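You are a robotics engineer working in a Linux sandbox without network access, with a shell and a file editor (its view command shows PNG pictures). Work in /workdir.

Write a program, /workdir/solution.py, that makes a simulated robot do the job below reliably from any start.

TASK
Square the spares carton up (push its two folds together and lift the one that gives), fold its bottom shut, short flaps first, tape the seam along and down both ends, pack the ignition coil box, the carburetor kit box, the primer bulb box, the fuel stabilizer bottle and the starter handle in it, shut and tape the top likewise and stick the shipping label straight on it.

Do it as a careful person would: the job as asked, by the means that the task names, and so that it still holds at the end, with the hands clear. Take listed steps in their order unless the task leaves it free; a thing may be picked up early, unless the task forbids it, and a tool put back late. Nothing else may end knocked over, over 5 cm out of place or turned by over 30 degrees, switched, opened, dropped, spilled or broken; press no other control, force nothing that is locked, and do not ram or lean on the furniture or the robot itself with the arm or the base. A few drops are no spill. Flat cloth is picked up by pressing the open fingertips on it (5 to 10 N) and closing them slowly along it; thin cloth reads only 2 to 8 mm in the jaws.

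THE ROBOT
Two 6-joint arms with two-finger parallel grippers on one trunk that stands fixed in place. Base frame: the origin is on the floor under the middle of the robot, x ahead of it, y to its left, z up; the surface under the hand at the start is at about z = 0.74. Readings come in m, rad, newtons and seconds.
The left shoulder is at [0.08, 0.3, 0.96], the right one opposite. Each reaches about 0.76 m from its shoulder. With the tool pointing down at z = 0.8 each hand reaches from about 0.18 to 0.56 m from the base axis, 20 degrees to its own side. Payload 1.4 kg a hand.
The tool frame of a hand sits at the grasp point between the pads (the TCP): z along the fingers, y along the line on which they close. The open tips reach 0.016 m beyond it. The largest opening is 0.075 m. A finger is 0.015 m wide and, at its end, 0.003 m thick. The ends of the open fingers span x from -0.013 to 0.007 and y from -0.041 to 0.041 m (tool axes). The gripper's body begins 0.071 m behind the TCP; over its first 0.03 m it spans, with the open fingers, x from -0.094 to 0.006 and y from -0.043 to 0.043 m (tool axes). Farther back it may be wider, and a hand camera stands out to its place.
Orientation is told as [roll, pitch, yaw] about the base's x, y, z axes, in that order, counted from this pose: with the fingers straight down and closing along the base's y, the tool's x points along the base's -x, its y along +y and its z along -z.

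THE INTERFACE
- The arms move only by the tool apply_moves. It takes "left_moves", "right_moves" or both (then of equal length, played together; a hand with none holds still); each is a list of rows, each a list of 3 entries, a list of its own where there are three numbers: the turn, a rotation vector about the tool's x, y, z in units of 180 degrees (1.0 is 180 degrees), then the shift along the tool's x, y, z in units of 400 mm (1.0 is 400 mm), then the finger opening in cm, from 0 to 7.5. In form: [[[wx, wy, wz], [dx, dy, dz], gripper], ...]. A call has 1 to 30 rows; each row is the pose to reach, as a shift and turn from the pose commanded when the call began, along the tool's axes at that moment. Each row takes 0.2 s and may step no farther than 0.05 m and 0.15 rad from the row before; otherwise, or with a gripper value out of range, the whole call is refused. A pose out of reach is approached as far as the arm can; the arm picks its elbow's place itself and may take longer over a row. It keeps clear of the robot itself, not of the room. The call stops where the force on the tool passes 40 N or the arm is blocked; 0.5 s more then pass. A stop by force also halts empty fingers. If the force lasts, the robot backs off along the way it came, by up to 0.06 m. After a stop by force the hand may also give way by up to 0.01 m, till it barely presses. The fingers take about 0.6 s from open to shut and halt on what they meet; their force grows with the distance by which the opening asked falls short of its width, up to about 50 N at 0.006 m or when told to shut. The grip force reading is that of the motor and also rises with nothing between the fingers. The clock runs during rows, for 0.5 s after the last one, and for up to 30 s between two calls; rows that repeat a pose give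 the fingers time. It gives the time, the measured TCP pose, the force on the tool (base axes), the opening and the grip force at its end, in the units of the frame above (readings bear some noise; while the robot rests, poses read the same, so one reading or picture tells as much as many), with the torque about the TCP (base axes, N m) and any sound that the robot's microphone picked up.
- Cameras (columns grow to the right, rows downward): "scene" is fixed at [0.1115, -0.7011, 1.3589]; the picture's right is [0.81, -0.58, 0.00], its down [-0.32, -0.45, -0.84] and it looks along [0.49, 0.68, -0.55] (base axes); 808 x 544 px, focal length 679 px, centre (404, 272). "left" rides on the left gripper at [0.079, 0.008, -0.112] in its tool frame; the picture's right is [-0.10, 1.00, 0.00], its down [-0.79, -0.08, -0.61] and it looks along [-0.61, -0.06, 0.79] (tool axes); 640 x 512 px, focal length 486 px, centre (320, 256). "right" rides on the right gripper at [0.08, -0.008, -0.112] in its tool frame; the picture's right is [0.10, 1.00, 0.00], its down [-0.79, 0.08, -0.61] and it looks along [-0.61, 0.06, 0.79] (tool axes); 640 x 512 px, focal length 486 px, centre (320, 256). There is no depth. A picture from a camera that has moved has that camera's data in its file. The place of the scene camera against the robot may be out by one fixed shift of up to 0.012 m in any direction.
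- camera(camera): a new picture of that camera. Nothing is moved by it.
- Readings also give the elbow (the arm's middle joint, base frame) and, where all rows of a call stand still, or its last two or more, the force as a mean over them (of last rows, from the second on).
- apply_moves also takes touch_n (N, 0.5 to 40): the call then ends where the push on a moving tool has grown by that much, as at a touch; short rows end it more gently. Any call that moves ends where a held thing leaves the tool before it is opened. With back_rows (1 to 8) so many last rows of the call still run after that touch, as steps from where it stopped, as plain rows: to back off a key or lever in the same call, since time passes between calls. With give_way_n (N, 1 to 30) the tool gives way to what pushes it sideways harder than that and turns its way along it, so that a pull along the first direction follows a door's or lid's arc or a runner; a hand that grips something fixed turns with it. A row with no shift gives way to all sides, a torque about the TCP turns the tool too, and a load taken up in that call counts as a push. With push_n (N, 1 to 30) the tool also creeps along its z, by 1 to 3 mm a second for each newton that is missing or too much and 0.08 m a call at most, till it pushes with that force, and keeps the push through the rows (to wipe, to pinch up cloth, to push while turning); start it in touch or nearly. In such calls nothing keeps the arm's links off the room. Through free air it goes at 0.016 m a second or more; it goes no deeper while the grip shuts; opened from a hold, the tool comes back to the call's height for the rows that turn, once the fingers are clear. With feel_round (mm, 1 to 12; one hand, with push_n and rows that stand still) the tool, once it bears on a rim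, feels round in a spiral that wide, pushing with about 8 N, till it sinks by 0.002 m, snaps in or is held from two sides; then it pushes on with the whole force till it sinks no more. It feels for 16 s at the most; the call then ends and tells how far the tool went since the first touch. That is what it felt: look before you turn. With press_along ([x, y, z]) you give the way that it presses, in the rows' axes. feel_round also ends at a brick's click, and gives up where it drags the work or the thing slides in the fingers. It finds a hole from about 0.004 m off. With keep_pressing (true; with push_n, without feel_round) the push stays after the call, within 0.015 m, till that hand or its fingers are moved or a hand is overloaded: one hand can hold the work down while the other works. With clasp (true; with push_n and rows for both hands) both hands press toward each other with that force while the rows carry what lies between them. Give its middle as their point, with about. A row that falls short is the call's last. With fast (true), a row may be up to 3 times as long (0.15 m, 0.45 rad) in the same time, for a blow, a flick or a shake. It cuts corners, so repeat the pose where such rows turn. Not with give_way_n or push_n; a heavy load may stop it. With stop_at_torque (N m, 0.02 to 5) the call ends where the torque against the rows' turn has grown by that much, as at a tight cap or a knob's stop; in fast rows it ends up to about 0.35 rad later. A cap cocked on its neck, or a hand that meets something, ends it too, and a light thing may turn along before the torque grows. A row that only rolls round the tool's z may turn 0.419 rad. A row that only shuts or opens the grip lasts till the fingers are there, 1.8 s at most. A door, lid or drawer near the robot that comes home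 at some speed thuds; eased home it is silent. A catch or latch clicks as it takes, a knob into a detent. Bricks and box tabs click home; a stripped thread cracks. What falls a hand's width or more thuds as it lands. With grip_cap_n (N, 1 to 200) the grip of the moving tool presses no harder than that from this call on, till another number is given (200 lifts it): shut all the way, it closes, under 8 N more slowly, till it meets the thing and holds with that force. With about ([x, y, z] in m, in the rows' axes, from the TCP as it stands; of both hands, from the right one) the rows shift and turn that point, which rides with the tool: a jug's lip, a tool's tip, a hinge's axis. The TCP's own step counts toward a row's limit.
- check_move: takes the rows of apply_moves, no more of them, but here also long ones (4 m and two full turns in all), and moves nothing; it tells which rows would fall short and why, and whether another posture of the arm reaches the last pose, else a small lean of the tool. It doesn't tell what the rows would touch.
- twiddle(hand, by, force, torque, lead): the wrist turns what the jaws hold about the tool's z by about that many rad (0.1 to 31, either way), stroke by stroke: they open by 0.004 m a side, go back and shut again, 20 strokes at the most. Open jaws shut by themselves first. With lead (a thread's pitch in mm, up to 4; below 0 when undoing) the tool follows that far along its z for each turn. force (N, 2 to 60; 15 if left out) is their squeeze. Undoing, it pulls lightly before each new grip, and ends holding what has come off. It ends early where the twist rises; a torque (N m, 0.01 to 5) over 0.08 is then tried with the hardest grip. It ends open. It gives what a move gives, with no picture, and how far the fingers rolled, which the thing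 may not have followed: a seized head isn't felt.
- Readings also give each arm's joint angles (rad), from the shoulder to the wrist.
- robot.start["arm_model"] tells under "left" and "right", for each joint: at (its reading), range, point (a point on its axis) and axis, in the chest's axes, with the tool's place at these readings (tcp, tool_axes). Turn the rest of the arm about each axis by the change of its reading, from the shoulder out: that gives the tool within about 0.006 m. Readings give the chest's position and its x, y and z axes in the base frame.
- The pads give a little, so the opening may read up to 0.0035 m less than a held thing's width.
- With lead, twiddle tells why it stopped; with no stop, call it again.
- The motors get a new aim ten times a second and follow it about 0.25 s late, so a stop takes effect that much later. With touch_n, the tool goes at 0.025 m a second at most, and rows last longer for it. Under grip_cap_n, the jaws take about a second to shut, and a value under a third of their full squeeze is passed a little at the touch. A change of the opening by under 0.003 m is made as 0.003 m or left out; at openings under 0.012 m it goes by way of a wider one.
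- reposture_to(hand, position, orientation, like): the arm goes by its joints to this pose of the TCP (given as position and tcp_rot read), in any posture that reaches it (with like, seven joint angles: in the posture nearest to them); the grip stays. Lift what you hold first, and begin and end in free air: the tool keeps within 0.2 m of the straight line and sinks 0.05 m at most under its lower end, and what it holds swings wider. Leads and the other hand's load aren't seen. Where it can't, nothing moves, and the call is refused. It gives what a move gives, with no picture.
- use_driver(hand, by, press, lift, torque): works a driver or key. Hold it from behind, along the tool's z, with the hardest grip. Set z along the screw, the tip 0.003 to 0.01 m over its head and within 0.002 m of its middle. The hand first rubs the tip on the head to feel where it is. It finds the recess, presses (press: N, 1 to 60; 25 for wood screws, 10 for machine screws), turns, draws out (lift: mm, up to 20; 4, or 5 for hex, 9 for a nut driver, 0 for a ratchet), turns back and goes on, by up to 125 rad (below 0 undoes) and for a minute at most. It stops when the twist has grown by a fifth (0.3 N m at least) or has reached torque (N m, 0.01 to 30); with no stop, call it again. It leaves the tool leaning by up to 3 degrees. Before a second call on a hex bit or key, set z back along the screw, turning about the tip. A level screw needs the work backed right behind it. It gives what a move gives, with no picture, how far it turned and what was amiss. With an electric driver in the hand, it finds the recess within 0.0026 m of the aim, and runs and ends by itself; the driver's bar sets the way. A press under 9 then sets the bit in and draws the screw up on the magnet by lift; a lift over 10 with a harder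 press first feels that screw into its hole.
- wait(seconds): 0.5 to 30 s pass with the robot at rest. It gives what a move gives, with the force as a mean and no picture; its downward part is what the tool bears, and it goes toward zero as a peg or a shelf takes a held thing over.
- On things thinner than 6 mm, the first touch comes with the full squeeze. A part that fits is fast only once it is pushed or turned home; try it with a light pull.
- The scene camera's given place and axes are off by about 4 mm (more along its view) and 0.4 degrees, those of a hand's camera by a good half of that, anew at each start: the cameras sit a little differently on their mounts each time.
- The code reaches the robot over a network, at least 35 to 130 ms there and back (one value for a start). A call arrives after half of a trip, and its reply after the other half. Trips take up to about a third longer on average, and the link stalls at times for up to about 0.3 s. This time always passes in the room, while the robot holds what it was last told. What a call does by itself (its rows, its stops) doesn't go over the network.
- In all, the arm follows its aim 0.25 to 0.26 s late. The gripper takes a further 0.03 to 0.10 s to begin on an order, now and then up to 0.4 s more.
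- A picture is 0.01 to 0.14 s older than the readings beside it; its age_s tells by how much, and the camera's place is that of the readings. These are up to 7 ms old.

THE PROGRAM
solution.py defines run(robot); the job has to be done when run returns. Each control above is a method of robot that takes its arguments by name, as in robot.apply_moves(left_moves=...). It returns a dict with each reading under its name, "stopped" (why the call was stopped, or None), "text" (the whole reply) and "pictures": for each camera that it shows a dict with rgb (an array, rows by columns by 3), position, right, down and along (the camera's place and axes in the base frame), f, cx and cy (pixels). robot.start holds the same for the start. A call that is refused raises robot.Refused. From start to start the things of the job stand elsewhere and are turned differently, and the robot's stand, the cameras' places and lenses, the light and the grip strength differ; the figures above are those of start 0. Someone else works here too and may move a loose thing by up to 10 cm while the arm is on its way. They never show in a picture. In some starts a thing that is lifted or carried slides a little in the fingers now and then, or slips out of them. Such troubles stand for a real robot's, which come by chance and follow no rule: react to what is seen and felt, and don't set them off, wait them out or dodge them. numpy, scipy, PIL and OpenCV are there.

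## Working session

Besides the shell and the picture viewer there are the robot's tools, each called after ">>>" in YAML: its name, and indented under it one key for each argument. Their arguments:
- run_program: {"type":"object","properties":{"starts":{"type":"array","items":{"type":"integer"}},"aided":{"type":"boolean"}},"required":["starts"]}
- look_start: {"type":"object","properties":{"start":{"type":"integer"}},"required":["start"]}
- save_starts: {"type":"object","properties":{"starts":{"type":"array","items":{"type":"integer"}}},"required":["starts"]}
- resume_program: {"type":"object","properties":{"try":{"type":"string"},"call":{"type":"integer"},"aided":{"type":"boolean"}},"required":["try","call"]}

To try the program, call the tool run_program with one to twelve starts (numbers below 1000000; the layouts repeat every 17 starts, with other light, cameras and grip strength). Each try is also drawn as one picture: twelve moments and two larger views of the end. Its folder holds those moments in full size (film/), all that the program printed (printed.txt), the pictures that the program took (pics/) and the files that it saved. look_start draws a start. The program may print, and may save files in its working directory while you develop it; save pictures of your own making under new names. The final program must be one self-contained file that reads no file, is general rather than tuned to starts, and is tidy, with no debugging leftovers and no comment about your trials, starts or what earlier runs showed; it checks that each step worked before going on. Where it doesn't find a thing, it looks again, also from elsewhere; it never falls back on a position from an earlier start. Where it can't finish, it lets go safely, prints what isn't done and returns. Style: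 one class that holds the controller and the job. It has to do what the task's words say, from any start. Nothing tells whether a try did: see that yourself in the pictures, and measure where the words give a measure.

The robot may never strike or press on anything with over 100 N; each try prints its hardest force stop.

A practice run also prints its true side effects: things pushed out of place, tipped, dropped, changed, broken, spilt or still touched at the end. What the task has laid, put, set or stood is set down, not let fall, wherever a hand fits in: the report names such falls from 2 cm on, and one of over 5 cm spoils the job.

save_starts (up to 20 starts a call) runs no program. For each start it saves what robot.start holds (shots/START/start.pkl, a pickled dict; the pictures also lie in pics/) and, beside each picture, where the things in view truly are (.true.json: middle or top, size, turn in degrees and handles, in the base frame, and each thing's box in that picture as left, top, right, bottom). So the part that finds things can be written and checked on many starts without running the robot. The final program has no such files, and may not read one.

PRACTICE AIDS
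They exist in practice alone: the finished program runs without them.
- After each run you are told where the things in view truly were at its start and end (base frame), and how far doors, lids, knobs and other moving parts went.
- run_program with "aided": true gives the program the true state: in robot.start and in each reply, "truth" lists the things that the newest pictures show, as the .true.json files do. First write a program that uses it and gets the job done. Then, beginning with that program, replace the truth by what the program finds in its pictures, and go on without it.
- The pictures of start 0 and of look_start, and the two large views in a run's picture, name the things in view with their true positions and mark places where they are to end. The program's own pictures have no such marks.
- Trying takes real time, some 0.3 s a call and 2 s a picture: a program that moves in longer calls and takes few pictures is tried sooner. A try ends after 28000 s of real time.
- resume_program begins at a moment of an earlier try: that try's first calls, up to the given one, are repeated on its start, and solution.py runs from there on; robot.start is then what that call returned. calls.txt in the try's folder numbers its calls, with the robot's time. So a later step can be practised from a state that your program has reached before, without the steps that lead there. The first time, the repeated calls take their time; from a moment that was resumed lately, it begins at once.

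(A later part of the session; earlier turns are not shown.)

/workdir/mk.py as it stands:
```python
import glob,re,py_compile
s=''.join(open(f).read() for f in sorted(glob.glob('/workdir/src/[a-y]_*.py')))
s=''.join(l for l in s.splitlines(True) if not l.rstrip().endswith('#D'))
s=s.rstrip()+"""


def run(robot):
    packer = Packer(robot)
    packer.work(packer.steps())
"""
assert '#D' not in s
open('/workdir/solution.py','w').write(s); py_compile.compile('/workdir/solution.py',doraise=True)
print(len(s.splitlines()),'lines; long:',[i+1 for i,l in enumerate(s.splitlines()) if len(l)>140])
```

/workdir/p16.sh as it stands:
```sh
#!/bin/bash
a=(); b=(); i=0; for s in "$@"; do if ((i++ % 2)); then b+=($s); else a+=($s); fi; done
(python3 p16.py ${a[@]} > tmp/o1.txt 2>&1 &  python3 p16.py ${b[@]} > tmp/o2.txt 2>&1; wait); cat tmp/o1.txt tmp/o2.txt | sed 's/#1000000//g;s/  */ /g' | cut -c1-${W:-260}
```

```bash
cd /workdir && cat p16.py | head -40 | cut -c1-200; time ./p16.sh 3 8
```

```text
# offline: whole job on the kinematic stand-in from the surveyed state, with ideal seeing
from plot import *
import p5,fake
for s in map(int,sys.argv[1:]):
    P=layout(s); P.table=pickle.load(open(f'tmp/table{s}.pkl','rb')); log=[]; p5.print=lambda *a:log.append(' '.join(map(str,a))); t=time.time()
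    F=fake.Fake(vars(p5),s); P.robot=F; P.reading=F.start; P._fake=True; P.failures=0; P.maybe=[]; P.tints={}
    for h in HANDS: P.arm[h].error=np.zeros(15); P.resync(h)
    p5.FLEX=0*FLEX; p5.STIFFNESS=1e3*STIFFNESS; p5.FRICTION=1e-3*FRICTION
    def approach(h,name,grasp,grip): P.travel(h,*gripping(P.things[name],grasp),grip); F.r[h+'_width']=WARES[name].width if name in WARES else .0003
    def see_carton():
        for h in HANDS:
            if not P.hand[h].load: P.view(h,P.carton.origin,.44)
        return []
    P.approach=approach; P.see_carton=see_carton
    p5.tape_depth=lambda *a:1.; P.see_label=lambda:"label feeder"; P.see_pinch=P.check_label=P.check_carton=P.settle=P.rep=P.see=P.see_held=P.trace=P.snap=P.photo=P.save=lambda *a,**k:0
    P.felt=lambda h:P.hand[h].push
    sq=P.square
    def square(*a):
        c=P.carton; sq(*a); P.carton=opened(c,87.)
    P.square=square
    import itertools; snd=itertools.cycle(["rip snap"]); P.sounds=lambda:next(snd); F.r['right_grasp_force']=0
    rt=P.route; Z=[]
    def route(h,goal,grip,without=()):
        t0=time.time(); w=rt(h,goal,grip,without); t0=time.time()-t0
        if w is None or t0>2: Z.append('[%s %.0fs]'%(w is not None,t0))
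        if w is not None and P.hand[h].load: Z.append('%s %.2f'%(P.hand[h].load[:3],forward(P.arm[h],w)[0][:,2].max()))
        return w
    P.route=route
    P.choose_places(); P.work(P.steps()[1:])
    open(f'tmp/fake{s}.txt','w').write('\n'.join(log))
    print(s,*Z) if os.environ.get('Z') else 0
    print(s,'t',P.reading['t'],'cpu %.0f'%(time.time()-t),*[l for l in log if l.startswith(('Trouble','Not','    at'))][:5])
3 t 889.4 cpu 37 Trouble: unsupported operand type(s) for *: 'float' and 'NoneType' at square_up:1815 < attempt:2438 
8 t 917.9 cpu 45 Trouble: unsupported operand type(s) for *: 'float' and 'NoneType' at square_up:1815 < attempt:2438 
real	0m45.965s
user	1m19.388s
sys	0m2.979s
```

```bash
cd /workdir && sed -i 's/P.carton=opened(c,87.)$/P.carton=opened(c,87.); return 0/' p16.py && cp -r src tmp/src_109 && python3 mk.py && cp solution.py tmp/final_109.py
```

```text
2426 lines; long: []
```

>>> run_program:
  starts: [110,111,112,113,114,115,116,118,119,120,121,122]

```text
start 110: the program ran to its end; ended at 1473 s after 848 calls; force stops 0; side effects: none; picture: runs/109_start110/film.png
truly, at the start (base frame, m): spares carton middle [0.469, -0.048, 0.742], turned -111.0 degrees; ignition coil box middle [0.662, 0.144, 0.758], turned 93.0 degrees; spares carton inside top [0.43, -0.033, 0.818], turned -111.0 degrees; carburetor kit box middle [0.543, 0.235, 0.752], turned 86.0 degrees; primer bulb box middle [0.407, 0.41, 0.756], turned -54.0 degrees; fuel stabilizer bottle middle [0.487, 0.134, 0.753], turned 164.0 degrees; starter handle middle [0.415, 0.257, 0.75], turned -47.0 degrees; shipping label middle [0.525, -0.432, 0.815], turned -67.0 degrees; spares carton back bottom flap middle [0.335, -0.157, 0.751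], turned to 0.0 degrees (shut 90.0, open 0.0); spares carton right bottom flap middle [0.328, -0.187, 0.744], turned to -0.0 degrees (shut 90.0, open 0.0); spares carton front bottom flap middle [0.388, -0.017, 0.742], turned to 0.0 degrees (shut 90.0, open 0.0); spares carton back wall middle [0.416, -0.188, 0.751], turned to 178.0 degrees (shut 90.0, open 0.0); spares carton left bottom flap middle [0.403, 0.01, 0.748], turned to 0.0 degrees (shut 90.0, open 0.0); spares carton right wall middle [0.405, -0.216, 0.744], turned to 2.0 degrees (shut 90.0, open 0.0); spares carton left wall middle [0.48, -0.02, 0.748], turned to 2.0 degrees (shut 90.0, open 0.0); spares carton back top flap middle [0.496, -0.219, 0.751], turned to 0.0 degrees (shut 90.0, open 0.0)
truly, at the end (base frame, m): spares carton middle [0.459, -0.014, 0.79], turned -99.0 degrees; shipping label middle [0.371, 0.007, 0.84], turned -12.0 degrees; red tape gun middle [0.39, -0.466, 0.769], turned 86.0 degrees; label feeder middle [0.549, -0.422, 0.777], turned -67.0 degrees; spares carton right wall middle [0.365, -0.106, 0.79], turned to 90.4 degrees (shut 90.0, open 0.0); spares carton right top flap middle [0.372, -0.068, 0.834], turned to 90.0 degrees (shut 90.0, open 0.0); spares carton left wall middle [0.4, 0.105, 0.79], turned to 90.4 degrees (shut 90.0, open 0.0)
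truly, parts that move: spares carton back bottom flap turns from 90 (shut) to 0 (open) degrees: 0 at the start, 0 to 90.6 on the way, 90.2 at the end; spares carton right bottom flap turns from 90 (shut) to 0 (open) degrees: -0 at the start, -0 to 154.8 on the way, 89.7 at the end; spares carton front bottom flap turns from 90 (shut) to 0 (open) degrees: 0 at the start, 0 to 90.6 on the way, 90.2 at the end; spares carton back wall turns from 90 (shut) to 0 (open) degrees: 178 at the start, 46.3 to 178 on the way, 89.6 at the end; spares carton left bottom flap turns from 90 (shut) to 0 (open) degrees: 0 at the start, 0 to 157.6 on the way, 89.7 at the end; spares carton right wall turns from 90 (shut) to 0 (open) degrees: 2 at the start, 2 to 133.7 on the way, 90.4 at the end; spares carton left wall turns from 90 (shut) to 0 (open) degrees: 2 at the start, 2 to 133.7 on the way, 90.4 at the end; spares carton back top flap turns from 90 (shut) to 0 (open) degrees: 0 at the start, -0.9 to 90.3 on the way, 90.3 at the end

start 111: the program ran to its end; ended at 1419 s after 796 calls; force stops 0; side effects: none; picture: runs/109_start111/film.png
truly, at the start (base frame, m): spares carton middle [0.494, 0.106, 0.742], turned -120.0 degrees; ignition coil box middle [0.692, 0.196, 0.758], turned -58.0 degrees; spares carton inside top [0.457, 0.127, 0.818], turned -120.0 degrees; carburetor kit box middle [0.557, 0.508, 0.752], turned 56.0 degrees; primer bulb box middle [0.731, 0.374, 0.756], turned -136.0 degrees; fuel stabilizer bottle middle [0.702, 0.518, 0.753], turned 102.0 degrees; starter handle middle [0.552, 0.4, 0.75], turned -60.0 degrees; shipping label middle [0.657, -0.282, 0.815], turned -77.0 degrees; spares carton back bottom flap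 middle [0.344, 0.019, 0.751], turned to 0.0 degrees (shut 90.0, open 0.0); spares carton right bottom flap middle [0.332, -0.009, 0.744], turned to -0.0 degrees (shut 90.0, open 0.0); spares carton back wall middle [0.418, -0.024, 0.751], turned to 178.0 degrees (shut 90.0, open 0.0); spares carton back top flap middle [0.493, -0.067, 0.751], turned to 0.0 degrees (shut 90.0, open 0.0); spares carton front bottom flap middle [0.419, 0.149, 0.742], turned to 0.0 degrees (shut 90.0, open 0.0); spares carton left bottom flap middle [0.437, 0.173, 0.748], turned to 0.0 degrees (shut 90.0, open 0.0); spares carton left wall middle [0.509, 0.132, 0.748], turned to 2.0 degrees (shut 90.0, open 0.0); spares carton front top flap middle [0.568, 0.062, 0.742], turned to 0.0 degrees (shut 90.0, open 0.0)
truly, at the end (base frame, m): spares carton middle [0.463, -0.011, 0.79], turned -100.0 degrees; shipping label middle [0.36, 0.009, 0.84], turned -11.0 degrees; red tape gun middle [0.491, -0.379, 0.769], turned 92.0 degrees; spares carton right wall middle [0.368, -0.103, 0.79], turned to 88.9 degrees (shut 90.0, open 0.0)
truly, parts that move: spares carton back bottom flap turns from 90 (shut) to 0 (open) degrees: 0 at the start, 0 to 90.4 on the way, 90.3 at the end; spares carton right bottom flap turns from 90 (shut) to 0 (open) degrees: -0 at the start, -0 to 151.1 on the way, 89.7 at the end; spares carton back wall turns from 90 (shut) to 0 (open) degrees: 178 at the start, 45 to 178 on the way, 91.1 at the end; spares carton back top flap turns from 90 (shut) to 0 (open) degrees: 0 at the start, 0 to 90.3 on the way, 90.3 at the end; spares carton front bottom flap turns from 90 (shut) to 0 (open) degrees: 0 at the start, 0 to 90.5 on the way, 90.3 at the end; spares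 carton left bottom flap turns from 90 (shut) to 0 (open) degrees: 0 at the start, 0 to 156.5 on the way, 89.7 at the end; spares carton left wall turns from 90 (shut) to 0 (open) degrees: 2 at the start, 2 to 135 on the way, 88.9 at the end; spares carton front top flap turns from 90 (shut) to 0 (open) degrees: 0 at the start, 0 to 90.3 on the way, 90.2 at the end

start 112: the program ran to its end; ended at 1528 s after 894 calls; force stops 0; side effects: none; picture: runs/109_start112/film.png
truly, at the start (base frame, m): spares carton middle [0.324, 0.02, 0.742], turned -77.0 degrees; ignition coil box middle [0.505, 0.271, 0.758], turned -173.0 degrees; spares carton inside top [0.283, 0.01, 0.818], turned -77.0 degrees; carburetor kit box middle [0.61, 0.449, 0.752], turned 174.0 degrees; primer bulb box middle [0.407, 0.209, 0.756], turned -81.0 degrees; fuel stabilizer bottle middle [0.523, 0.159, 0.753], turned -35.0 degrees; starter handle middle [0.384, 0.3, 0.75], turned -178.0 degrees; shipping label middle [0.56, -0.419, 0.815], turned -53.0 degrees; spares carton front bottom flap middle [0.24, 0.0, 0.742], turned to 0.0 degrees (shut 90.0, open 0.0); spares carton left bottom flap middle [0.237, 0.031, 0.748], turned to 0.0 degrees (shut 90.0, open 0.0); spares carton back bottom flap middle [0.273, -0.146, 0.751], turned to 0.0 degrees (shut 90.0, open 0.0); spares carton left wall middle [0.317, 0.049, 0.748], turned to 2.0 degrees (shut 90.0, open 0.0); spares carton back wall middle [0.357, -0.126, 0.751], turned to 178.0 degrees (shut 90.0, open 0.0); spares carton left top flap middle [0.397, 0.067, 0.748], turned to 0.0 degrees (shut 90.0, open 0.0); spares carton front top flap middle [0.408, 0.039, 0.742], turned to 0.0 degrees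 (shut 90.0, open 0.0); spares carton back top flap middle [0.441, -0.107, 0.751], turned to 0.0 degrees (shut 90.0, open 0.0)
truly, at the end (base frame, m): spares carton middle [0.472, -0.01, 0.79], turned -101.0 degrees; shipping label middle [0.373, 0.01, 0.84], turned -11.0 degrees; red tape gun middle [0.354, -0.405, 0.769], turned 92.0 degrees; label feeder middle [0.581, -0.403, 0.777], turned -53.0 degrees; spares carton right wall middle [0.376, -0.103, 0.79], turned to 88.3 degrees (shut 90.0, open 0.0)
truly, parts that move: spares carton front bottom flap turns from 90 (shut) to 0 (open) degrees: 0 at the start, 0 to 90.4 on the way, 90.1 at the end; spares carton left bottom flap turns from 90 (shut) to 0 (open) degrees: 0 at the start, 0 to 151 on the way, 89.7 at the end; spares carton back bottom flap turns from 90 (shut) to 0 (open) degrees: 0 at the start, 0 to 90.4 on the way, 90.1 at the end; spares carton left wall turns from 90 (shut) to 0 (open) degrees: 2 at the start, 2 to 135 on the way, 88.3 at the end; spares carton back wall turns from 90 (shut) to 0 (open) degrees: 178 at the start, 45 to 178 on the way, 91.7 at the end; spares carton left top flap turns from 90 (shut) to 0 (open) degrees: 0 at the start, -84.1 to 142.1 on the way, 90 at the end; spares carton front top flap turns from 90 (shut) to 0 (open) degrees: 0 at the start, -0.2 to 90.3 on the way, 90.2 at the end; spares carton back top flap turns from 90 (shut) to 0 (open) degrees: 0 at the start, -1.1 to 90.3 on the way, 90.3 at the end
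Trouble: the tape gun has slipped out of the right hand
Trouble: the tape gun has slipped out of the right hand
Trouble: the tape gun has slipped out of the right hand
Trouble: the tape gun has slipped out of the right hand
Trouble: stopped in row 15 (left hand): the arm was blocked (hand on something outside); the commanded pose is now the measured one

start 113: the program ran to its end; ended at 1339 s after 784 calls; force stops 0; side effects: none; picture: runs/109_start113/film.png
truly, at the start (base frame, m): spares carton middle [0.357, -0.042, 0.742], turned -72.0 degrees; ignition coil box middle [0.556, 0.406, 0.758], turned -121.0 degrees; spares carton inside top [0.317, -0.055, 0.818], turned -72.0 degrees; carburetor kit box middle [0.365, 0.366, 0.752], turned -43.0 degrees; primer bulb box middle [0.461, 0.346, 0.756], turned -63.0 degrees; fuel stabilizer bottle middle [0.518, 0.221, 0.753], turned 12.0 degrees; starter handle middle [0.29, 0.228, 0.75], turned 21.0 degrees; shipping label middle [0.597, -0.464, 0.815], turned -95.0 degrees; spares carton left bottom flap middle [0.269, -0.039, 0.748], turned to 0.0 degrees (shut 90.0, open 0.0); spares carton front bottom flap middle [0.275, -0.069, 0.742], turned to 0.0 degrees (shut 90.0, open 0.0); spares carton left wall middle [0.348, -0.014, 0.748], turned to 2.0 degrees (shut 90.0, open 0.0); spares carton back bottom flap middle [0.321, -0.211, 0.751], turned to 0.0 degrees (shut 90.0, open 0.0); spares carton back wall middle [0.403, -0.185, 0.751], turned to 178.0 degrees (shut 90.0, open 0.0); spares carton right bottom flap middle [0.334, -0.239, 0.744], turned to -0.0 degrees (shut 90.0, open 0.0); spares carton left top flap middle [0.426, 0.012, 0.748], turned to 0.0 degrees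 (shut 90.0, open 0.0); spares carton front top flap middle [0.439, -0.016, 0.742], turned to 0.0 degrees (shut 90.0, open 0.0)
truly, at the end (base frame, m): spares carton middle [0.471, -0.01, 0.79], turned -101.0 degrees; shipping label middle [0.373, 0.015, 0.84], turned -12.0 degrees; red tape gun middle [0.413, -0.417, 0.769], turned 82.0 degrees; spares carton right wall middle [0.373, -0.101, 0.79], turned to 88.0 degrees (shut 90.0, open 0.0); spares carton right top flap middle [0.38, -0.064, 0.834], turned to 90.0 degrees (shut 90.0, open 0.0)
truly, parts that move: spares carton left bottom flap turns from 90 (shut) to 0 (open) degrees: 0 at the start, 0 to 157.3 on the way, 89.7 at the end; spares carton front bottom flap turns from 90 (shut) to 0 (open) degrees: 0 at the start, 0 to 90.4 on the way, 90.1 at the end; spares carton left wall turns from 90 (shut) to 0 (open) degrees: 2 at the start, 2 to 134.2 on the way, 88 at the end; spares carton back bottom flap turns from 90 (shut) to 0 (open) degrees: 0 at the start, 0 to 90.3 on the way, 90 at the end; spares carton back wall turns from 90 (shut) to 0 (open) degrees: 178 at the start, 45.8 to 178 on the way, 92 at the end; spares carton right bottom flap turns from 90 (shut) to 0 (open) degrees: -0 at the start, -0 to 145 on the way, 89.7 at the end; spares carton left top flap turns from 90 (shut) to 0 (open) degrees: 0 at the start, -77.2 to 142.1 on the way, 90 at the end; spares carton front top flap turns from 90 (shut) to 0 (open) degrees: 0 at the start, 0 to 90.3 on the way, 90.2 at the end

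start 114: the program ran to its end; ended at 1454 s after 784 calls; force stops 0; side effects: none; picture: runs/109_start114/film.png
truly, at the start (base frame, m): spares carton middle [0.388, 0.091, 0.742], turned -84.0 degrees; ignition coil box middle [0.239, 0.435, 0.758], turned -26.0 degrees; spares carton inside top [0.346, 0.087, 0.818], turned -84.0 degrees; carburetor kit box middle [0.579, 0.285, 0.752], turned -11.0 degrees; primer bulb box middle [0.475, 0.264, 0.756], turned 150.0 degrees; fuel stabilizer bottle middle [0.408, 0.419, 0.753], turned 40.0 degrees; starter handle middle [0.287, 0.279, 0.75], turned -57.0 degrees; shipping label middle [0.423, -0.383, 0.815], turned -61.0 degrees; red tape gun middle [0.248, -0.333, 0.769], turned 94.0 degrees; label feeder middle [0.445, -0.371, 0.777], turned -61.0 degrees; spares carton left bottom flap middle [0.303, 0.112, 0.748], turned to 0.0 degrees (shut 90.0, open 0.0); spares carton left wall middle [0.384, 0.121, 0.748], turned to 2.0 degrees (shut 90.0, open 0.0); spares carton front bottom flap middle [0.302, 0.082, 0.742], turned to 0.0 degrees (shut 90.0, open 0.0); spares carton left top flap middle [0.466, 0.131, 0.748], turned to 0.0 degrees (shut 90.0, open 0.0); spares carton front top flap middle [0.474, 0.101, 0.742], turned to 0.0 degrees (shut 90.0, open 0.0); spares carton right bottom flap middle [0.326, -0.097, 0.744], turned to -0.0 degrees (shut 90.0, open 0.0)
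truly, at the end (base frame, m): spares carton middle [0.468, -0.011, 0.79], turned -102.0 degrees; shipping label middle [0.364, 0.015, 0.84], turned -12.0 degrees; red tape gun middle [0.252, -0.328, 0.769], turned 94.0 degrees; label feeder middle [0.446, -0.371, 0.777], turned -61.0 degrees; spares carton right wall middle [0.371, -0.103, 0.79], turned to 88.1 degrees (shut 90.0, open 0.0)
truly, parts that move: spares carton left bottom flap turns from 90 (shut) to 0 (open) degrees: 0 at the start, 0 to 147.6 on the way, 89.7 at the end; spares carton left wall turns from 90 (shut) to 0 (open) degrees: 2 at the start, 2 to 134.9 on the way, 88.1 at the end; spares carton front bottom flap turns from 90 (shut) to 0 (open) degrees: 0 at the start, -0.7 to 90.3 on the way, 90 at the end; spares carton left top flap turns from 90 (shut) to 0 (open) degrees: 0 at the start, -81.8 to 142.2 on the way, 90 at the end; spares carton front top flap turns from 90 (shut) to 0 (open) degrees: 0 at the start, 0 to 90.3 on the way, 90.2 at the end; spares carton right bottom flap turns from 90 (shut) to 0 (open) degrees: -0 at the start, -0 to 147.9 on the way, 89.7 at the end; spares carton back bottom flap turns from 90 (shut) to 0 (open) degrees: 0 at the start, -0.4 to 90.3 on the way, 90 at the end; spares carton right wall turns from 90 (shut) to 0 (open) degrees: 2 at the start, 2 to 134.9 on the way, 88.1 at the end

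start 115: the program ran to its end; ended at 1406 s after 763 calls; force stops 0; side effects: none; picture: runs/109_start115/film.png
truly, at the start (base frame, m): ignition coil box middle [0.455, 0.232, 0.758], turned -61.0 degrees; spares carton inside top [0.242, 0.103, 0.818], turned -81.0 degrees; carburetor kit box middle [0.508, 0.401, 0.752], turned -146.0 degrees; primer bulb box middle [0.656, 0.314, 0.756], turned 81.0 degrees; fuel stabilizer bottle middle [0.545, -0.01, 0.753], turned -105.0 degrees; starter handle middle [0.375, 0.38, 0.75], turned -85.0 degrees; shipping label middle [0.466, -0.296, 0.815], turned -100.0 degrees; red tape gun middle [0.287, -0.431, 0.769], turned 88.0 degrees; spares carton left top flap middle [0.36, 0.154, 0.748], turned to 0.0 degrees (shut 90.0, open 0.0); label feeder middle [0.491, -0.3, 0.777], turned -100.0 degrees; spares carton left wall middle [0.279, 0.14, 0.748], turned to 2.0 degrees (shut 90.0, open 0.0); spares carton front top flap middle [0.369, 0.124, 0.742], turned to 0.0 degrees (shut 90.0, open 0.0); spares carton left bottom flap middle [0.198, 0.127, 0.748], turned to 0.0 degrees (shut 90.0, open 0.0); spares carton right bottom flap middle [0.232, -0.081, 0.744], turned to -0.0 degrees (shut 90.0, open 0.0); spares carton right wall middle [0.313, -0.067, 0.744], turned to 2.0 degrees (shut 90.0, open 0.0); spares carton back top flap middle [0.394, -0.023, 0.751], turned to 0.0 degrees (shut 90.0, open 0.0)
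truly, at the end (base frame, m): spares carton middle [0.462, -0.01, 0.79], turned -101.0 degrees; shipping label middle [0.361, 0.011, 0.84], turned -12.0 degrees; red tape gun middle [0.284, -0.428, 0.769], turned 87.0 degrees; label feeder middle [0.491, -0.3, 0.777], turned -100.0 degrees; spares carton right wall middle [0.366, -0.103, 0.79], turned to 88.3 degrees (shut 90.0, open 0.0); spares carton right top flap middle [0.372, -0.066, 0.834], turned to 90.0 degrees (shut 90.0, open 0.0)
truly, parts that move: spares carton left top flap turns from 90 (shut) to 0 (open) degrees: 0 at the start, -82.8 to 142.1 on the way, 90 at the end; spares carton left wall turns from 90 (shut) to 0 (open) degrees: 2 at the start, 2 to 135 on the way, 88.3 at the end; spares carton front top flap turns from 90 (shut) to 0 (open) degrees: 0 at the start, -0.1 to 90.3 on the way, 90.2 at the end; spares carton left bottom flap turns from 90 (shut) to 0 (open) degrees: 0 at the start, 0 to 145.4 on the way, 89.7 at the end; spares carton right bottom flap turns from 90 (shut) to 0 (open) degrees: -0 at the start, -0 to 154 on the way, 89.7 at the end; spares carton right wall turns from 90 (shut) to 0 (open) degrees: 2 at the start, 2 to 135 on the way, 88.3 at the end; spares carton back top flap turns from 90 (shut) to 0 (open) degrees: 0 at the start, -0.2 to 90.3 on the way, 90.3 at the end; spares carton back bottom flap turns from 90 (shut) to 0 (open) degrees: 0 at the start, -0.7 to 90.4 on the way, 90.1 at the end

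start 116: the program ran to its end; ended at 1469 s after 851 calls; force stops 0; side effects: none; picture: runs/109_start116/film.png
truly, at the start (base frame, m): spares carton middle [0.348, 0.061, 0.742], turned -63.0 degrees; ignition coil box middle [0.609, 0.106, 0.758], turned 85.0 degrees; spares carton inside top [0.31, 0.042, 0.818], turned -63.0 degrees; carburetor kit box middle [0.344, 0.292, 0.752], turned 163.0 degrees; primer bulb box middle [0.666, 0.382, 0.756], turned 68.0 degrees; fuel stabilizer bottle middle [0.376, 0.402, 0.753], turned 108.0 degrees; starter handle middle [0.453, 0.293, 0.75], turned 99.0 degrees; shipping label middle [0.657, -0.357, 0.815], turned -82.0 degrees; spares carton back bottom flap middle [0.338, -0.112, 0.751], turned to 0.0 degrees (shut 90.0, open 0.0); spares carton front bottom flap middle [0.271, 0.022, 0.742], turned to 0.0 degrees (shut 90.0, open 0.0); spares carton left bottom flap middle [0.261, 0.051, 0.748], turned to 0.0 degrees (shut 90.0, open 0.0); spares carton back wall middle [0.415, -0.073, 0.751], turned to 178.0 degrees (shut 90.0, open 0.0); spares carton left wall middle [0.334, 0.088, 0.748], turned to 2.0 degrees (shut 90.0, open 0.0); spares carton left top flap middle [0.408, 0.125, 0.748], turned to 0.0 degrees (shut 90.0, open 0.0); spares carton front top flap middle [0.425, 0.1, 0.742], turned to 0.0 degrees (shut 90.0, open 0.0); spares carton back top flap middle [0.492, -0.034, 0.751], turned to 0.0 degrees (shut 90.0, open 0.0)
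truly, at the end (base frame, m): spares carton middle [0.459, -0.021, 0.79], turned -103.0 degrees; shipping label middle [0.355, 0.007, 0.84], turned -15.0 degrees; red tape gun middle [0.377, -0.409, 0.769], turned 86.0 degrees; spares carton right wall middle [0.359, -0.109, 0.79], turned to 88.2 degrees (shut 90.0, open 0.0); spares carton right top flap middle [0.367, -0.072, 0.834], turned to 90.0 degrees (shut 90.0, open 0.0)
truly, parts that move: spares carton back bottom flap turns from 90 (shut) to 0 (open) degrees: 0 at the start, 0 to 90.4 on the way, 90.1 at the end; spares carton front bottom flap turns from 90 (shut) to 0 (open) degrees: 0 at the start, 0 to 90.5 on the way, 90.3 at the end; spares carton left bottom flap turns from 90 (shut) to 0 (open) degrees: 0 at the start, 0 to 156.8 on the way, 89.7 at the end; spares carton back wall turns from 90 (shut) to 0 (open) degrees: 178 at the start, 45 to 178 on the way, 91.8 at the end; spares carton left wall turns from 90 (shut) to 0 (open) degrees: 2 at the start, 2 to 135 on the way, 88.2 at the end; spares carton left top flap turns from 90 (shut) to 0 (open) degrees: 0 at the start, -79.5 to 142.1 on the way, 90 at the end; spares carton front top flap turns from 90 (shut) to 0 (open) degrees: 0 at the start, -0.2 to 90.3 on the way, 90.2 at the end; spares carton back top flap turns from 90 (shut) to 0 (open) degrees: 0 at the start, -0.9 to 90.3 on the way, 90.3 at the end

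start 118: the program ran to its end; ended at 1507 s after 829 calls; force stops 0; side effects: none; picture: runs/109_start118/film.png
truly, at the start (base frame, m): spares carton middle [0.335, 0.103, 0.742], turned -83.0 degrees; ignition coil box middle [0.621, 0.263, 0.758], turned -125.0 degrees; spares carton inside top [0.293, 0.097, 0.818], turned -83.0 degrees; carburetor kit box middle [0.327, 0.469, 0.752], turned 43.0 degrees; primer bulb box middle [0.5, 0.223, 0.756], turned -19.0 degrees; fuel stabilizer bottle middle [0.627, 0.386, 0.753], turned -25.0 degrees; starter handle middle [0.385, 0.354, 0.75], turned -42.0 degrees; spares carton back bottom flap middle [0.267, -0.057, 0.751], turned to 0.0 degrees (shut 90.0, open 0.0); spares carton back wall middle [0.352, -0.046, 0.751], turned to 178.0 degrees (shut 90.0, open 0.0); spares carton front bottom flap middle [0.249, 0.092, 0.742], turned to 0.0 degrees (shut 90.0, open 0.0); spares carton right bottom flap middle [0.274, -0.086, 0.744], turned to -0.0 degrees (shut 90.0, open 0.0); spares carton left bottom flap middle [0.249, 0.123, 0.748], turned to 0.0 degrees (shut 90.0, open 0.0); spares carton left wall middle [0.331, 0.132, 0.748], turned to 2.0 degrees (shut 90.0, open 0.0); spares carton back top flap middle [0.438, -0.036, 0.751], turned to 0.0 degrees (shut 90.0, open 0.0); spares carton front top flap middle [0.42, 0.113, 0.742], turned to 0.0 degrees (shut 90.0, open 0.0); spares carton left top flap middle [0.413, 0.142, 0.748], turned to 0.0 degrees (shut 90.0, open 0.0)
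truly, at the end (base frame, m): spares carton middle [0.455, -0.018, 0.79], turned -103.0 degrees; shipping label middle [0.351, 0.01, 0.84], turned -13.0 degrees; red tape gun middle [0.4, -0.426, 0.769], turned 96.0 degrees; spares carton right wall middle [0.357, -0.105, 0.79], turned to 90.2 degrees (shut 90.0, open 0.0)
truly, parts that move: spares carton back bottom flap turns from 90 (shut) to 0 (open) degrees: 0 at the start, 0 to 90.6 on the way, 90.2 at the end; spares carton back wall turns from 90 (shut) to 0 (open) degrees: 178 at the start, 45 to 178 on the way, 89.8 at the end; spares carton front bottom flap turns from 90 (shut) to 0 (open) degrees: 0 at the start, 0 to 90.7 on the way, 90.2 at the end; spares carton right bottom flap turns from 90 (shut) to 0 (open) degrees: -0 at the start, -0 to 152.4 on the way, 89.7 at the end; spares carton left bottom flap turns from 90 (shut) to 0 (open) degrees: 0 at the start, 0 to 157.3 on the way, 89.7 at the end; spares carton left wall turns from 90 (shut) to 0 (open) degrees: 2 at the start, 2 to 135 on the way, 90.2 at the end; spares carton back top flap turns from 90 (shut) to 0 (open) degrees: 0 at the start, 0 to 90.3 on the way, 90.3 at the end; spares carton front top flap turns from 90 (shut) to 0 (open) degrees: 0 at the start, -0.3 to 90.3 on the way, 90.2 at the end
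Trouble: the ignition coil box wasn't gripped as it should be

start 119: the program ran to its end; ended at 1485 s after 868 calls; force stops 0; side effects: none; picture: runs/109_start119/film.png
truly, at the start (base frame, m): spares carton middle [0.35, 0.036, 0.742], turned 2.0 degrees; ignition coil box middle [0.581, 0.358, 0.758], turned 4.0 degrees; spares carton inside top [0.352, -0.007, 0.818], turned 2.0 degrees; carburetor kit box middle [0.345, 0.229, 0.752], turned 122.0 degrees; primer bulb box middle [0.476, 0.298, 0.756], turned -134.0 degrees; fuel stabilizer bottle middle [0.307, 0.458, 0.753], turned 176.0 degrees; shipping label middle [0.534, -0.339, 0.815], turned -63.0 degrees; spares carton left bottom flap middle [0.323, -0.048, 0.748], turned to 0.0 degrees (shut 90.0, open 0.0); spares carton left wall middle [0.32, 0.034, 0.748], turned to 2.0 degrees (shut 90.0, open 0.0); spares carton front bottom flap middle [0.353, -0.051, 0.742], turned to 0.0 degrees (shut 90.0, open 0.0); spares carton left top flap middle [0.317, 0.117, 0.748], turned to 0.0 degrees (shut 90.0, open 0.0); spares carton front top flap middle [0.347, 0.122, 0.742], turned to 0.0 degrees (shut 90.0, open 0.0); red tape gun middle [0.359, -0.298, 0.769], turned 86.0 degrees; spares carton back bottom flap middle [0.503, -0.045, 0.751], turned to 0.0 degrees (shut 90.0, open 0.0); spares carton back wall middle [0.5, 0.041, 0.751], turned to 178.0 degrees (shut 90.0, open 0.0); spares carton back top flap middle [0.497, 0.128, 0.751], turned to 0.0 degrees (shut 90.0, open 0.0)
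truly, at the end (base frame, m): spares carton middle [0.469, 0.006, 0.79], turned -101.0 degrees; shipping label middle [0.369, 0.021, 0.84], turned -14.0 degrees; red tape gun middle [0.361, -0.294, 0.769], turned 86.0 degrees; label feeder middle [0.557, -0.327, 0.777], turned -63.0 degrees; spares carton left wall middle [0.414, 0.123, 0.79], turned to 88.0 degrees (shut 90.0, open 0.0); spares carton left top flap middle [0.408, 0.085, 0.834], turned to 89.9 degrees (shut 90.0, open 0.0)
truly, parts that move: spares carton left bottom flap turns from 90 (shut) to 0 (open) degrees: 0 at the start, 0 to 155.4 on the way, 89.7 at the end; spares carton left wall turns from 90 (shut) to 0 (open) degrees: 2 at the start, 2 to 135 on the way, 88 at the end; spares carton front bottom flap turns from 90 (shut) to 0 (open) degrees: 0 at the start, 0 to 90.4 on the way, 90 at the end; spares carton left top flap turns from 90 (shut) to 0 (open) degrees: 0 at the start, -78.6 to 142.1 on the way, 89.9 at the end; spares carton front top flap turns from 90 (shut) to 0 (open) degrees: 0 at the start, 0 to 90.3 on the way, 90.2 at the end; spares carton back bottom flap turns from 90 (shut) to 0 (open) degrees: 0 at the start, 0 to 90.5 on the way, 90 at the end; spares carton back wall turns from 90 (shut) to 0 (open) degrees: 178 at the start, 45 to 178 on the way, 92 at the end; spares carton back top flap turns from 90 (shut) to 0 (open) degrees: 0 at the start, -1.2 to 90.3 on the way, 90.3 at the end

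start 120: the program ran to its end; ended at 1405 s after 813 calls; force stops 0; side effects: none; picture: runs/109_start120/film.png
truly, at the start (base frame, m): spares carton middle [0.492, 0.053, 0.742], turned -87.0 degrees; ignition coil box middle [0.668, 0.385, 0.758], turned 84.0 degrees; spares carton inside top [0.45, 0.051, 0.818], turned -87.0 degrees; carburetor kit box middle [0.417, 0.221, 0.752], turned -174.0 degrees; primer bulb box middle [0.468, 0.463, 0.756], turned -85.0 degrees; fuel stabilizer bottle middle [0.589, 0.227, 0.753], turned -103.0 degrees; starter handle middle [0.314, 0.172, 0.75], turned 57.0 degrees; shipping label middle [0.553, -0.462, 0.815], turned -62.0 degrees; spares carton back bottom flap middle [0.412, -0.101, 0.751], turned to 0.0 degrees (shut 90.0, open 0.0); spares carton front bottom flap middle [0.405, 0.049, 0.742], turned to 0.0 degrees (shut 90.0, open 0.0); spares carton right bottom flap middle [0.417, -0.131, 0.744], turned to -0.0 degrees (shut 90.0, open 0.0); spares carton left bottom flap middle [0.408, 0.079, 0.748], turned to 0.0 degrees (shut 90.0, open 0.0); spares carton back wall middle [0.498, -0.097, 0.751], turned to 178.0 degrees (shut 90.0, open 0.0); spares carton right wall middle [0.5, -0.127, 0.744], turned to 2.0 degrees (shut 90.0, open 0.0); spares carton left wall middle [0.49, 0.083, 0.748], turned to 2.0 degrees (shut 90.0, open 0.0); red tape gun middle [0.353, -0.379, 0.769], turned 91.0 degrees
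truly, at the end (base frame, m): spares carton middle [0.453, -0.009, 0.79], turned -100.0 degrees; shipping label middle [0.358, 0.006, 0.84], turned -10.0 degrees; red tape gun middle [0.355, -0.379, 0.769], turned 89.0 degrees; label feeder middle [0.576, -0.45, 0.777], turned -62.0 degrees; spares carton right wall middle [0.359, -0.104, 0.79], turned to 88.3 degrees (shut 90.0, open 0.0)
truly, parts that move: spares carton back bottom flap turns from 90 (shut) to 0 (open) degrees: 0 at the start, 0 to 90.4 on the way, 90.1 at the end; spares carton front bottom flap turns from 90 (shut) to 0 (open) degrees: 0 at the start, 0 to 90.4 on the way, 90 at the end; spares carton right bottom flap turns from 90 (shut) to 0 (open) degrees: -0 at the start, -0 to 150.5 on the way, 89.7 at the end; spares carton left bottom flap turns from 90 (shut) to 0 (open) degrees: 0 at the start, 0 to 152.3 on the way, 89.7 at the end; spares carton back wall turns from 90 (shut) to 0 (open) degrees: 178 at the start, 45 to 178 on the way, 91.7 at the end; spares carton right wall turns from 90 (shut) to 0 (open) degrees: 2 at the start, 2 to 135 on the way, 88.3 at the end; spares carton left wall turns from 90 (shut) to 0 (open) degrees: 2 at the start, 2 to 135 on the way, 88.3 at the end; spares carton left top flap turns from 90 (shut) to 0 (open) degrees: 0 at the start, -84.3 to 142.1 on the way, 90 at the end
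Trouble: the carburetor kit box wasn't gripped as it should be

start 121: the program ran to its end; ended at 1473 s after 815 calls; force stops 0; side effects: none; picture: runs/109_start121/film.png
truly, at the start (base frame, m): spares carton middle [0.368, 0.031, 0.742], turned -119.0 degrees; ignition coil box middle [0.366, 0.321, 0.758], turned -30.0 degrees; spares carton inside top [0.332, 0.051, 0.818], turned -119.0 degrees; carburetor kit box middle [0.228, 0.222, 0.752], turned -22.0 degrees; primer bulb box middle [0.413, 0.462, 0.756], turned -153.0 degrees; fuel stabilizer bottle middle [0.478, 0.223, 0.753], turned -10.0 degrees; starter handle middle [0.542, 0.324, 0.75], turned 123.0 degrees; shipping label middle [0.432, -0.372, 0.815], turned -101.0 degrees; spares carton back bottom flap middle [0.22, -0.057, 0.751], turned to 0.0 degrees (shut 90.0, open 0.0); spares carton back wall middle [0.295, -0.1, 0.751], turned to 178.0 degrees (shut 90.0, open 0.0); spares carton right wall middle [0.28, -0.126, 0.744], turned to 2.0 degrees (shut 90.0, open 0.0); spares carton back top flap middle [0.37, -0.142, 0.751], turned to 0.0 degrees (shut 90.0, open 0.0); spares carton front bottom flap middle [0.293, 0.073, 0.742], turned to 0.0 degrees (shut 90.0, open 0.0); spares carton right top flap middle [0.352, -0.167, 0.744], turned to -0.0 degrees (shut 90.0, open 0.0); spares carton left bottom flap middle [0.311, 0.097, 0.748], turned to 0.0 degrees (shut 90.0, open 0.0); spares carton left wall middle [0.383, 0.057, 0.748], turned to 2.0 degrees (shut 90.0, open 0.0)
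truly, at the end (base frame, m): spares carton middle [0.469, -0.016, 0.79], turned -102.0 degrees; shipping label middle [0.37, 0.01, 0.84], turned -12.0 degrees; red tape gun middle [0.312, -0.419, 0.769], turned 90.0 degrees; label feeder middle [0.457, -0.377, 0.777], turned -101.0 degrees; spares carton right wall middle [0.372, -0.107, 0.79], turned to 89.1 degrees (shut 90.0, open 0.0); spares carton right top flap middle [0.38, -0.069, 0.834], turned to 89.9 degrees (shut 90.0, open 0.0)
truly, parts that move: spares carton back bottom flap turns from 90 (shut) to 0 (open) degrees: 0 at the start, 0 to 90.5 on the way, 90 at the end; spares carton back wall turns from 90 (shut) to 0 (open) degrees: 178 at the start, 45 to 178 on the way, 90.9 at the end; spares carton right wall turns from 90 (shut) to 0 (open) degrees: 2 at the start, 2 to 135 on the way, 89.1 at the end; spares carton back top flap turns from 90 (shut) to 0 (open) degrees: 0 at the start, -0.9 to 90.3 on the way, 90.3 at the end; spares carton front bottom flap turns from 90 (shut) to 0 (open) degrees: 0 at the start, 0 to 90.6 on the way, 90 at the end; spares carton right top flap turns from 90 (shut) to 0 (open) degrees: -0 at the start, -75.8 to 144.7 on the way, 89.9 at the end; spares carton left bottom flap turns from 90 (shut) to 0 (open) degrees: 0 at the start, 0 to 157 on the way, 89.7 at the end; spares carton left wall turns from 90 (shut) to 0 (open) degrees: 2 at the start, 2 to 135 on the way, 89.1 at the end
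Trouble: stopped in row 15 (left hand): the arm was blocked (hand on something outside); the commanded pose is now the measured one

start 122: the program ran to its end; ended at 1482 s after 868 calls; force stops 0; side effects: none; picture: runs/109_start122/film.png
truly, at the start (base frame, m): spares carton middle [0.357, 0.123, 0.742], turned -76.0 degrees; ignition coil box middle [0.568, 0.298, 0.758], turned -24.0 degrees; spares carton inside top [0.316, 0.114, 0.818], turned -76.0 degrees; carburetor kit box middle [0.275, 0.443, 0.752], turned 23.0 degrees; primer bulb box middle [0.444, 0.494, 0.756], turned -74.0 degrees; fuel stabilizer bottle middle [0.398, 0.354, 0.753], turned -61.0 degrees; starter handle middle [0.289, 0.322, 0.75], turned -93.0 degrees; shipping label middle [0.549, -0.338, 0.815], turned -63.0 degrees; spares carton back bottom flap middle [0.308, -0.042, 0.751], turned to 0.0 degrees (shut 90.0, open 0.0); spares carton right bottom flap middle [0.319, -0.071, 0.744], turned to -0.0 degrees (shut 90.0, open 0.0); spares carton front bottom flap middle [0.273, 0.103, 0.742], turned to 0.0 degrees (shut 90.0, open 0.0); spares carton back wall middle [0.392, -0.022, 0.751], turned to 178.0 degrees (shut 90.0, open 0.0); spares carton left bottom flap middle [0.27, 0.133, 0.748], turned to 0.0 degrees (shut 90.0, open 0.0); spares carton left wall middle [0.35, 0.153, 0.748], turned to 2.0 degrees (shut 90.0, open 0.0); spares carton back top flap middle [0.476, -0.002, 0.751], turned to 0.0 degrees (shut 90.0, open 0.0); spares carton front top flap middle [0.441, 0.144, 0.742], turned to 0.0 degrees (shut 90.0, open 0.0)
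truly, at the end (base frame, m): spares carton middle [0.466, -0.014, 0.79], turned -102.0 degrees; shipping label middle [0.363, 0.005, 0.84], turned -14.0 degrees; red tape gun middle [0.405, -0.349, 0.769], turned 90.0 degrees; label feeder middle [0.572, -0.326, 0.777], turned -63.0 degrees; spares carton right wall middle [0.369, -0.104, 0.79], turned to 88.9 degrees (shut 90.0, open 0.0); spares carton right top flap middle [0.376, -0.067, 0.834], turned to 89.9 degrees (shut 90.0, open 0.0)
truly, parts that move: spares carton back bottom flap turns from 90 (shut) to 0 (open) degrees: 0 at the start, 0 to 90.4 on the way, 90 at the end; spares carton right bottom flap turns from 90 (shut) to 0 (open) degrees: -0 at the start, -0 to 151.7 on the way, 89.7 at the end; spares carton front bottom flap turns from 90 (shut) to 0 (open) degrees: 0 at the start, 0 to 90.5 on the way, 90.2 at the end; spares carton back wall turns from 90 (shut) to 0 (open) degrees: 178 at the start, 45.5 to 178 on the way, 91.1 at the end; spares carton left bottom flap turns from 90 (shut) to 0 (open) degrees: 0 at the start, 0 to 157.3 on the way, 89.7 at the end; spares carton left wall turns from 90 (shut) to 0 (open) degrees: 2 at the start, 2 to 134.5 on the way, 88.9 at the end; spares carton back top flap turns from 90 (shut) to 0 (open) degrees: 0 at the start, 0 to 90.3 on the way, 90.2 at the end; spares carton front top flap turns from 90 (shut) to 0 (open) degrees: 0 at the start, -0.1 to 90.3 on the way, 90.2 at the end
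Trouble: the carton has been moved
```

```bash
cd /workdir; ls runs | grep '^109' ; ls runs/109_start110; ls runs/109_start110/film; cat mont.py; cmp solution.py tmp/final_109.py && echo same
```

```text
109_start110
109_start111
109_start112
109_start113
109_start114
109_start115
109_start116
109_start118
109_start119
109_start120
109_start121
109_start122
calls.txt
film
film.png
pics
printed.txt
solution.py
00_0s.png
01_132s.png
02_277s.png
03_501s.png
04_700s.png
05_825s.png
06_974s.png
07_1091s.png
08_1161s.png
09_1232s.png
10_1356s.png
11_1473s.png
import sys,cv2,numpy as np
def mont(files,out,cols=3,scale=1.0,labels=None):
    ims=[cv2.imread(f) if isinstance(f,str) else f for f in files]
    h=max(i.shape[0] for i in ims); w=max(i.shape[1] for i in ims)
    rows=(len(ims)+cols-1)//cols
    M=np.zeros((rows*h,cols*w,3),np.uint8)
    for k,i in enumerate(ims):
        i=i.copy()
        lab=labels[k] if labels else (files[k][-28:] if isinstance(files[k],str) else str(k))
        cv2.putText(i,lab,(5,20),0,0.6,(0,255,255),2)
        M[k//cols*h:k//cols*h+i.shape[0],k%cols*w:k%cols*w+i.shape[1]]=i
    if scale!=1: M=cv2.resize(M,None,fx=scale,fy=scale,interpolation=cv2.INTER_AREA if scale<1 else cv2.INTER_CUBIC)
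    cv2.imwrite(out,M)
if __name__=='__main__':
    mont(sys.argv[4:],sys.argv[1],int(sys.argv[2]),float(sys.argv[3]))
same
```

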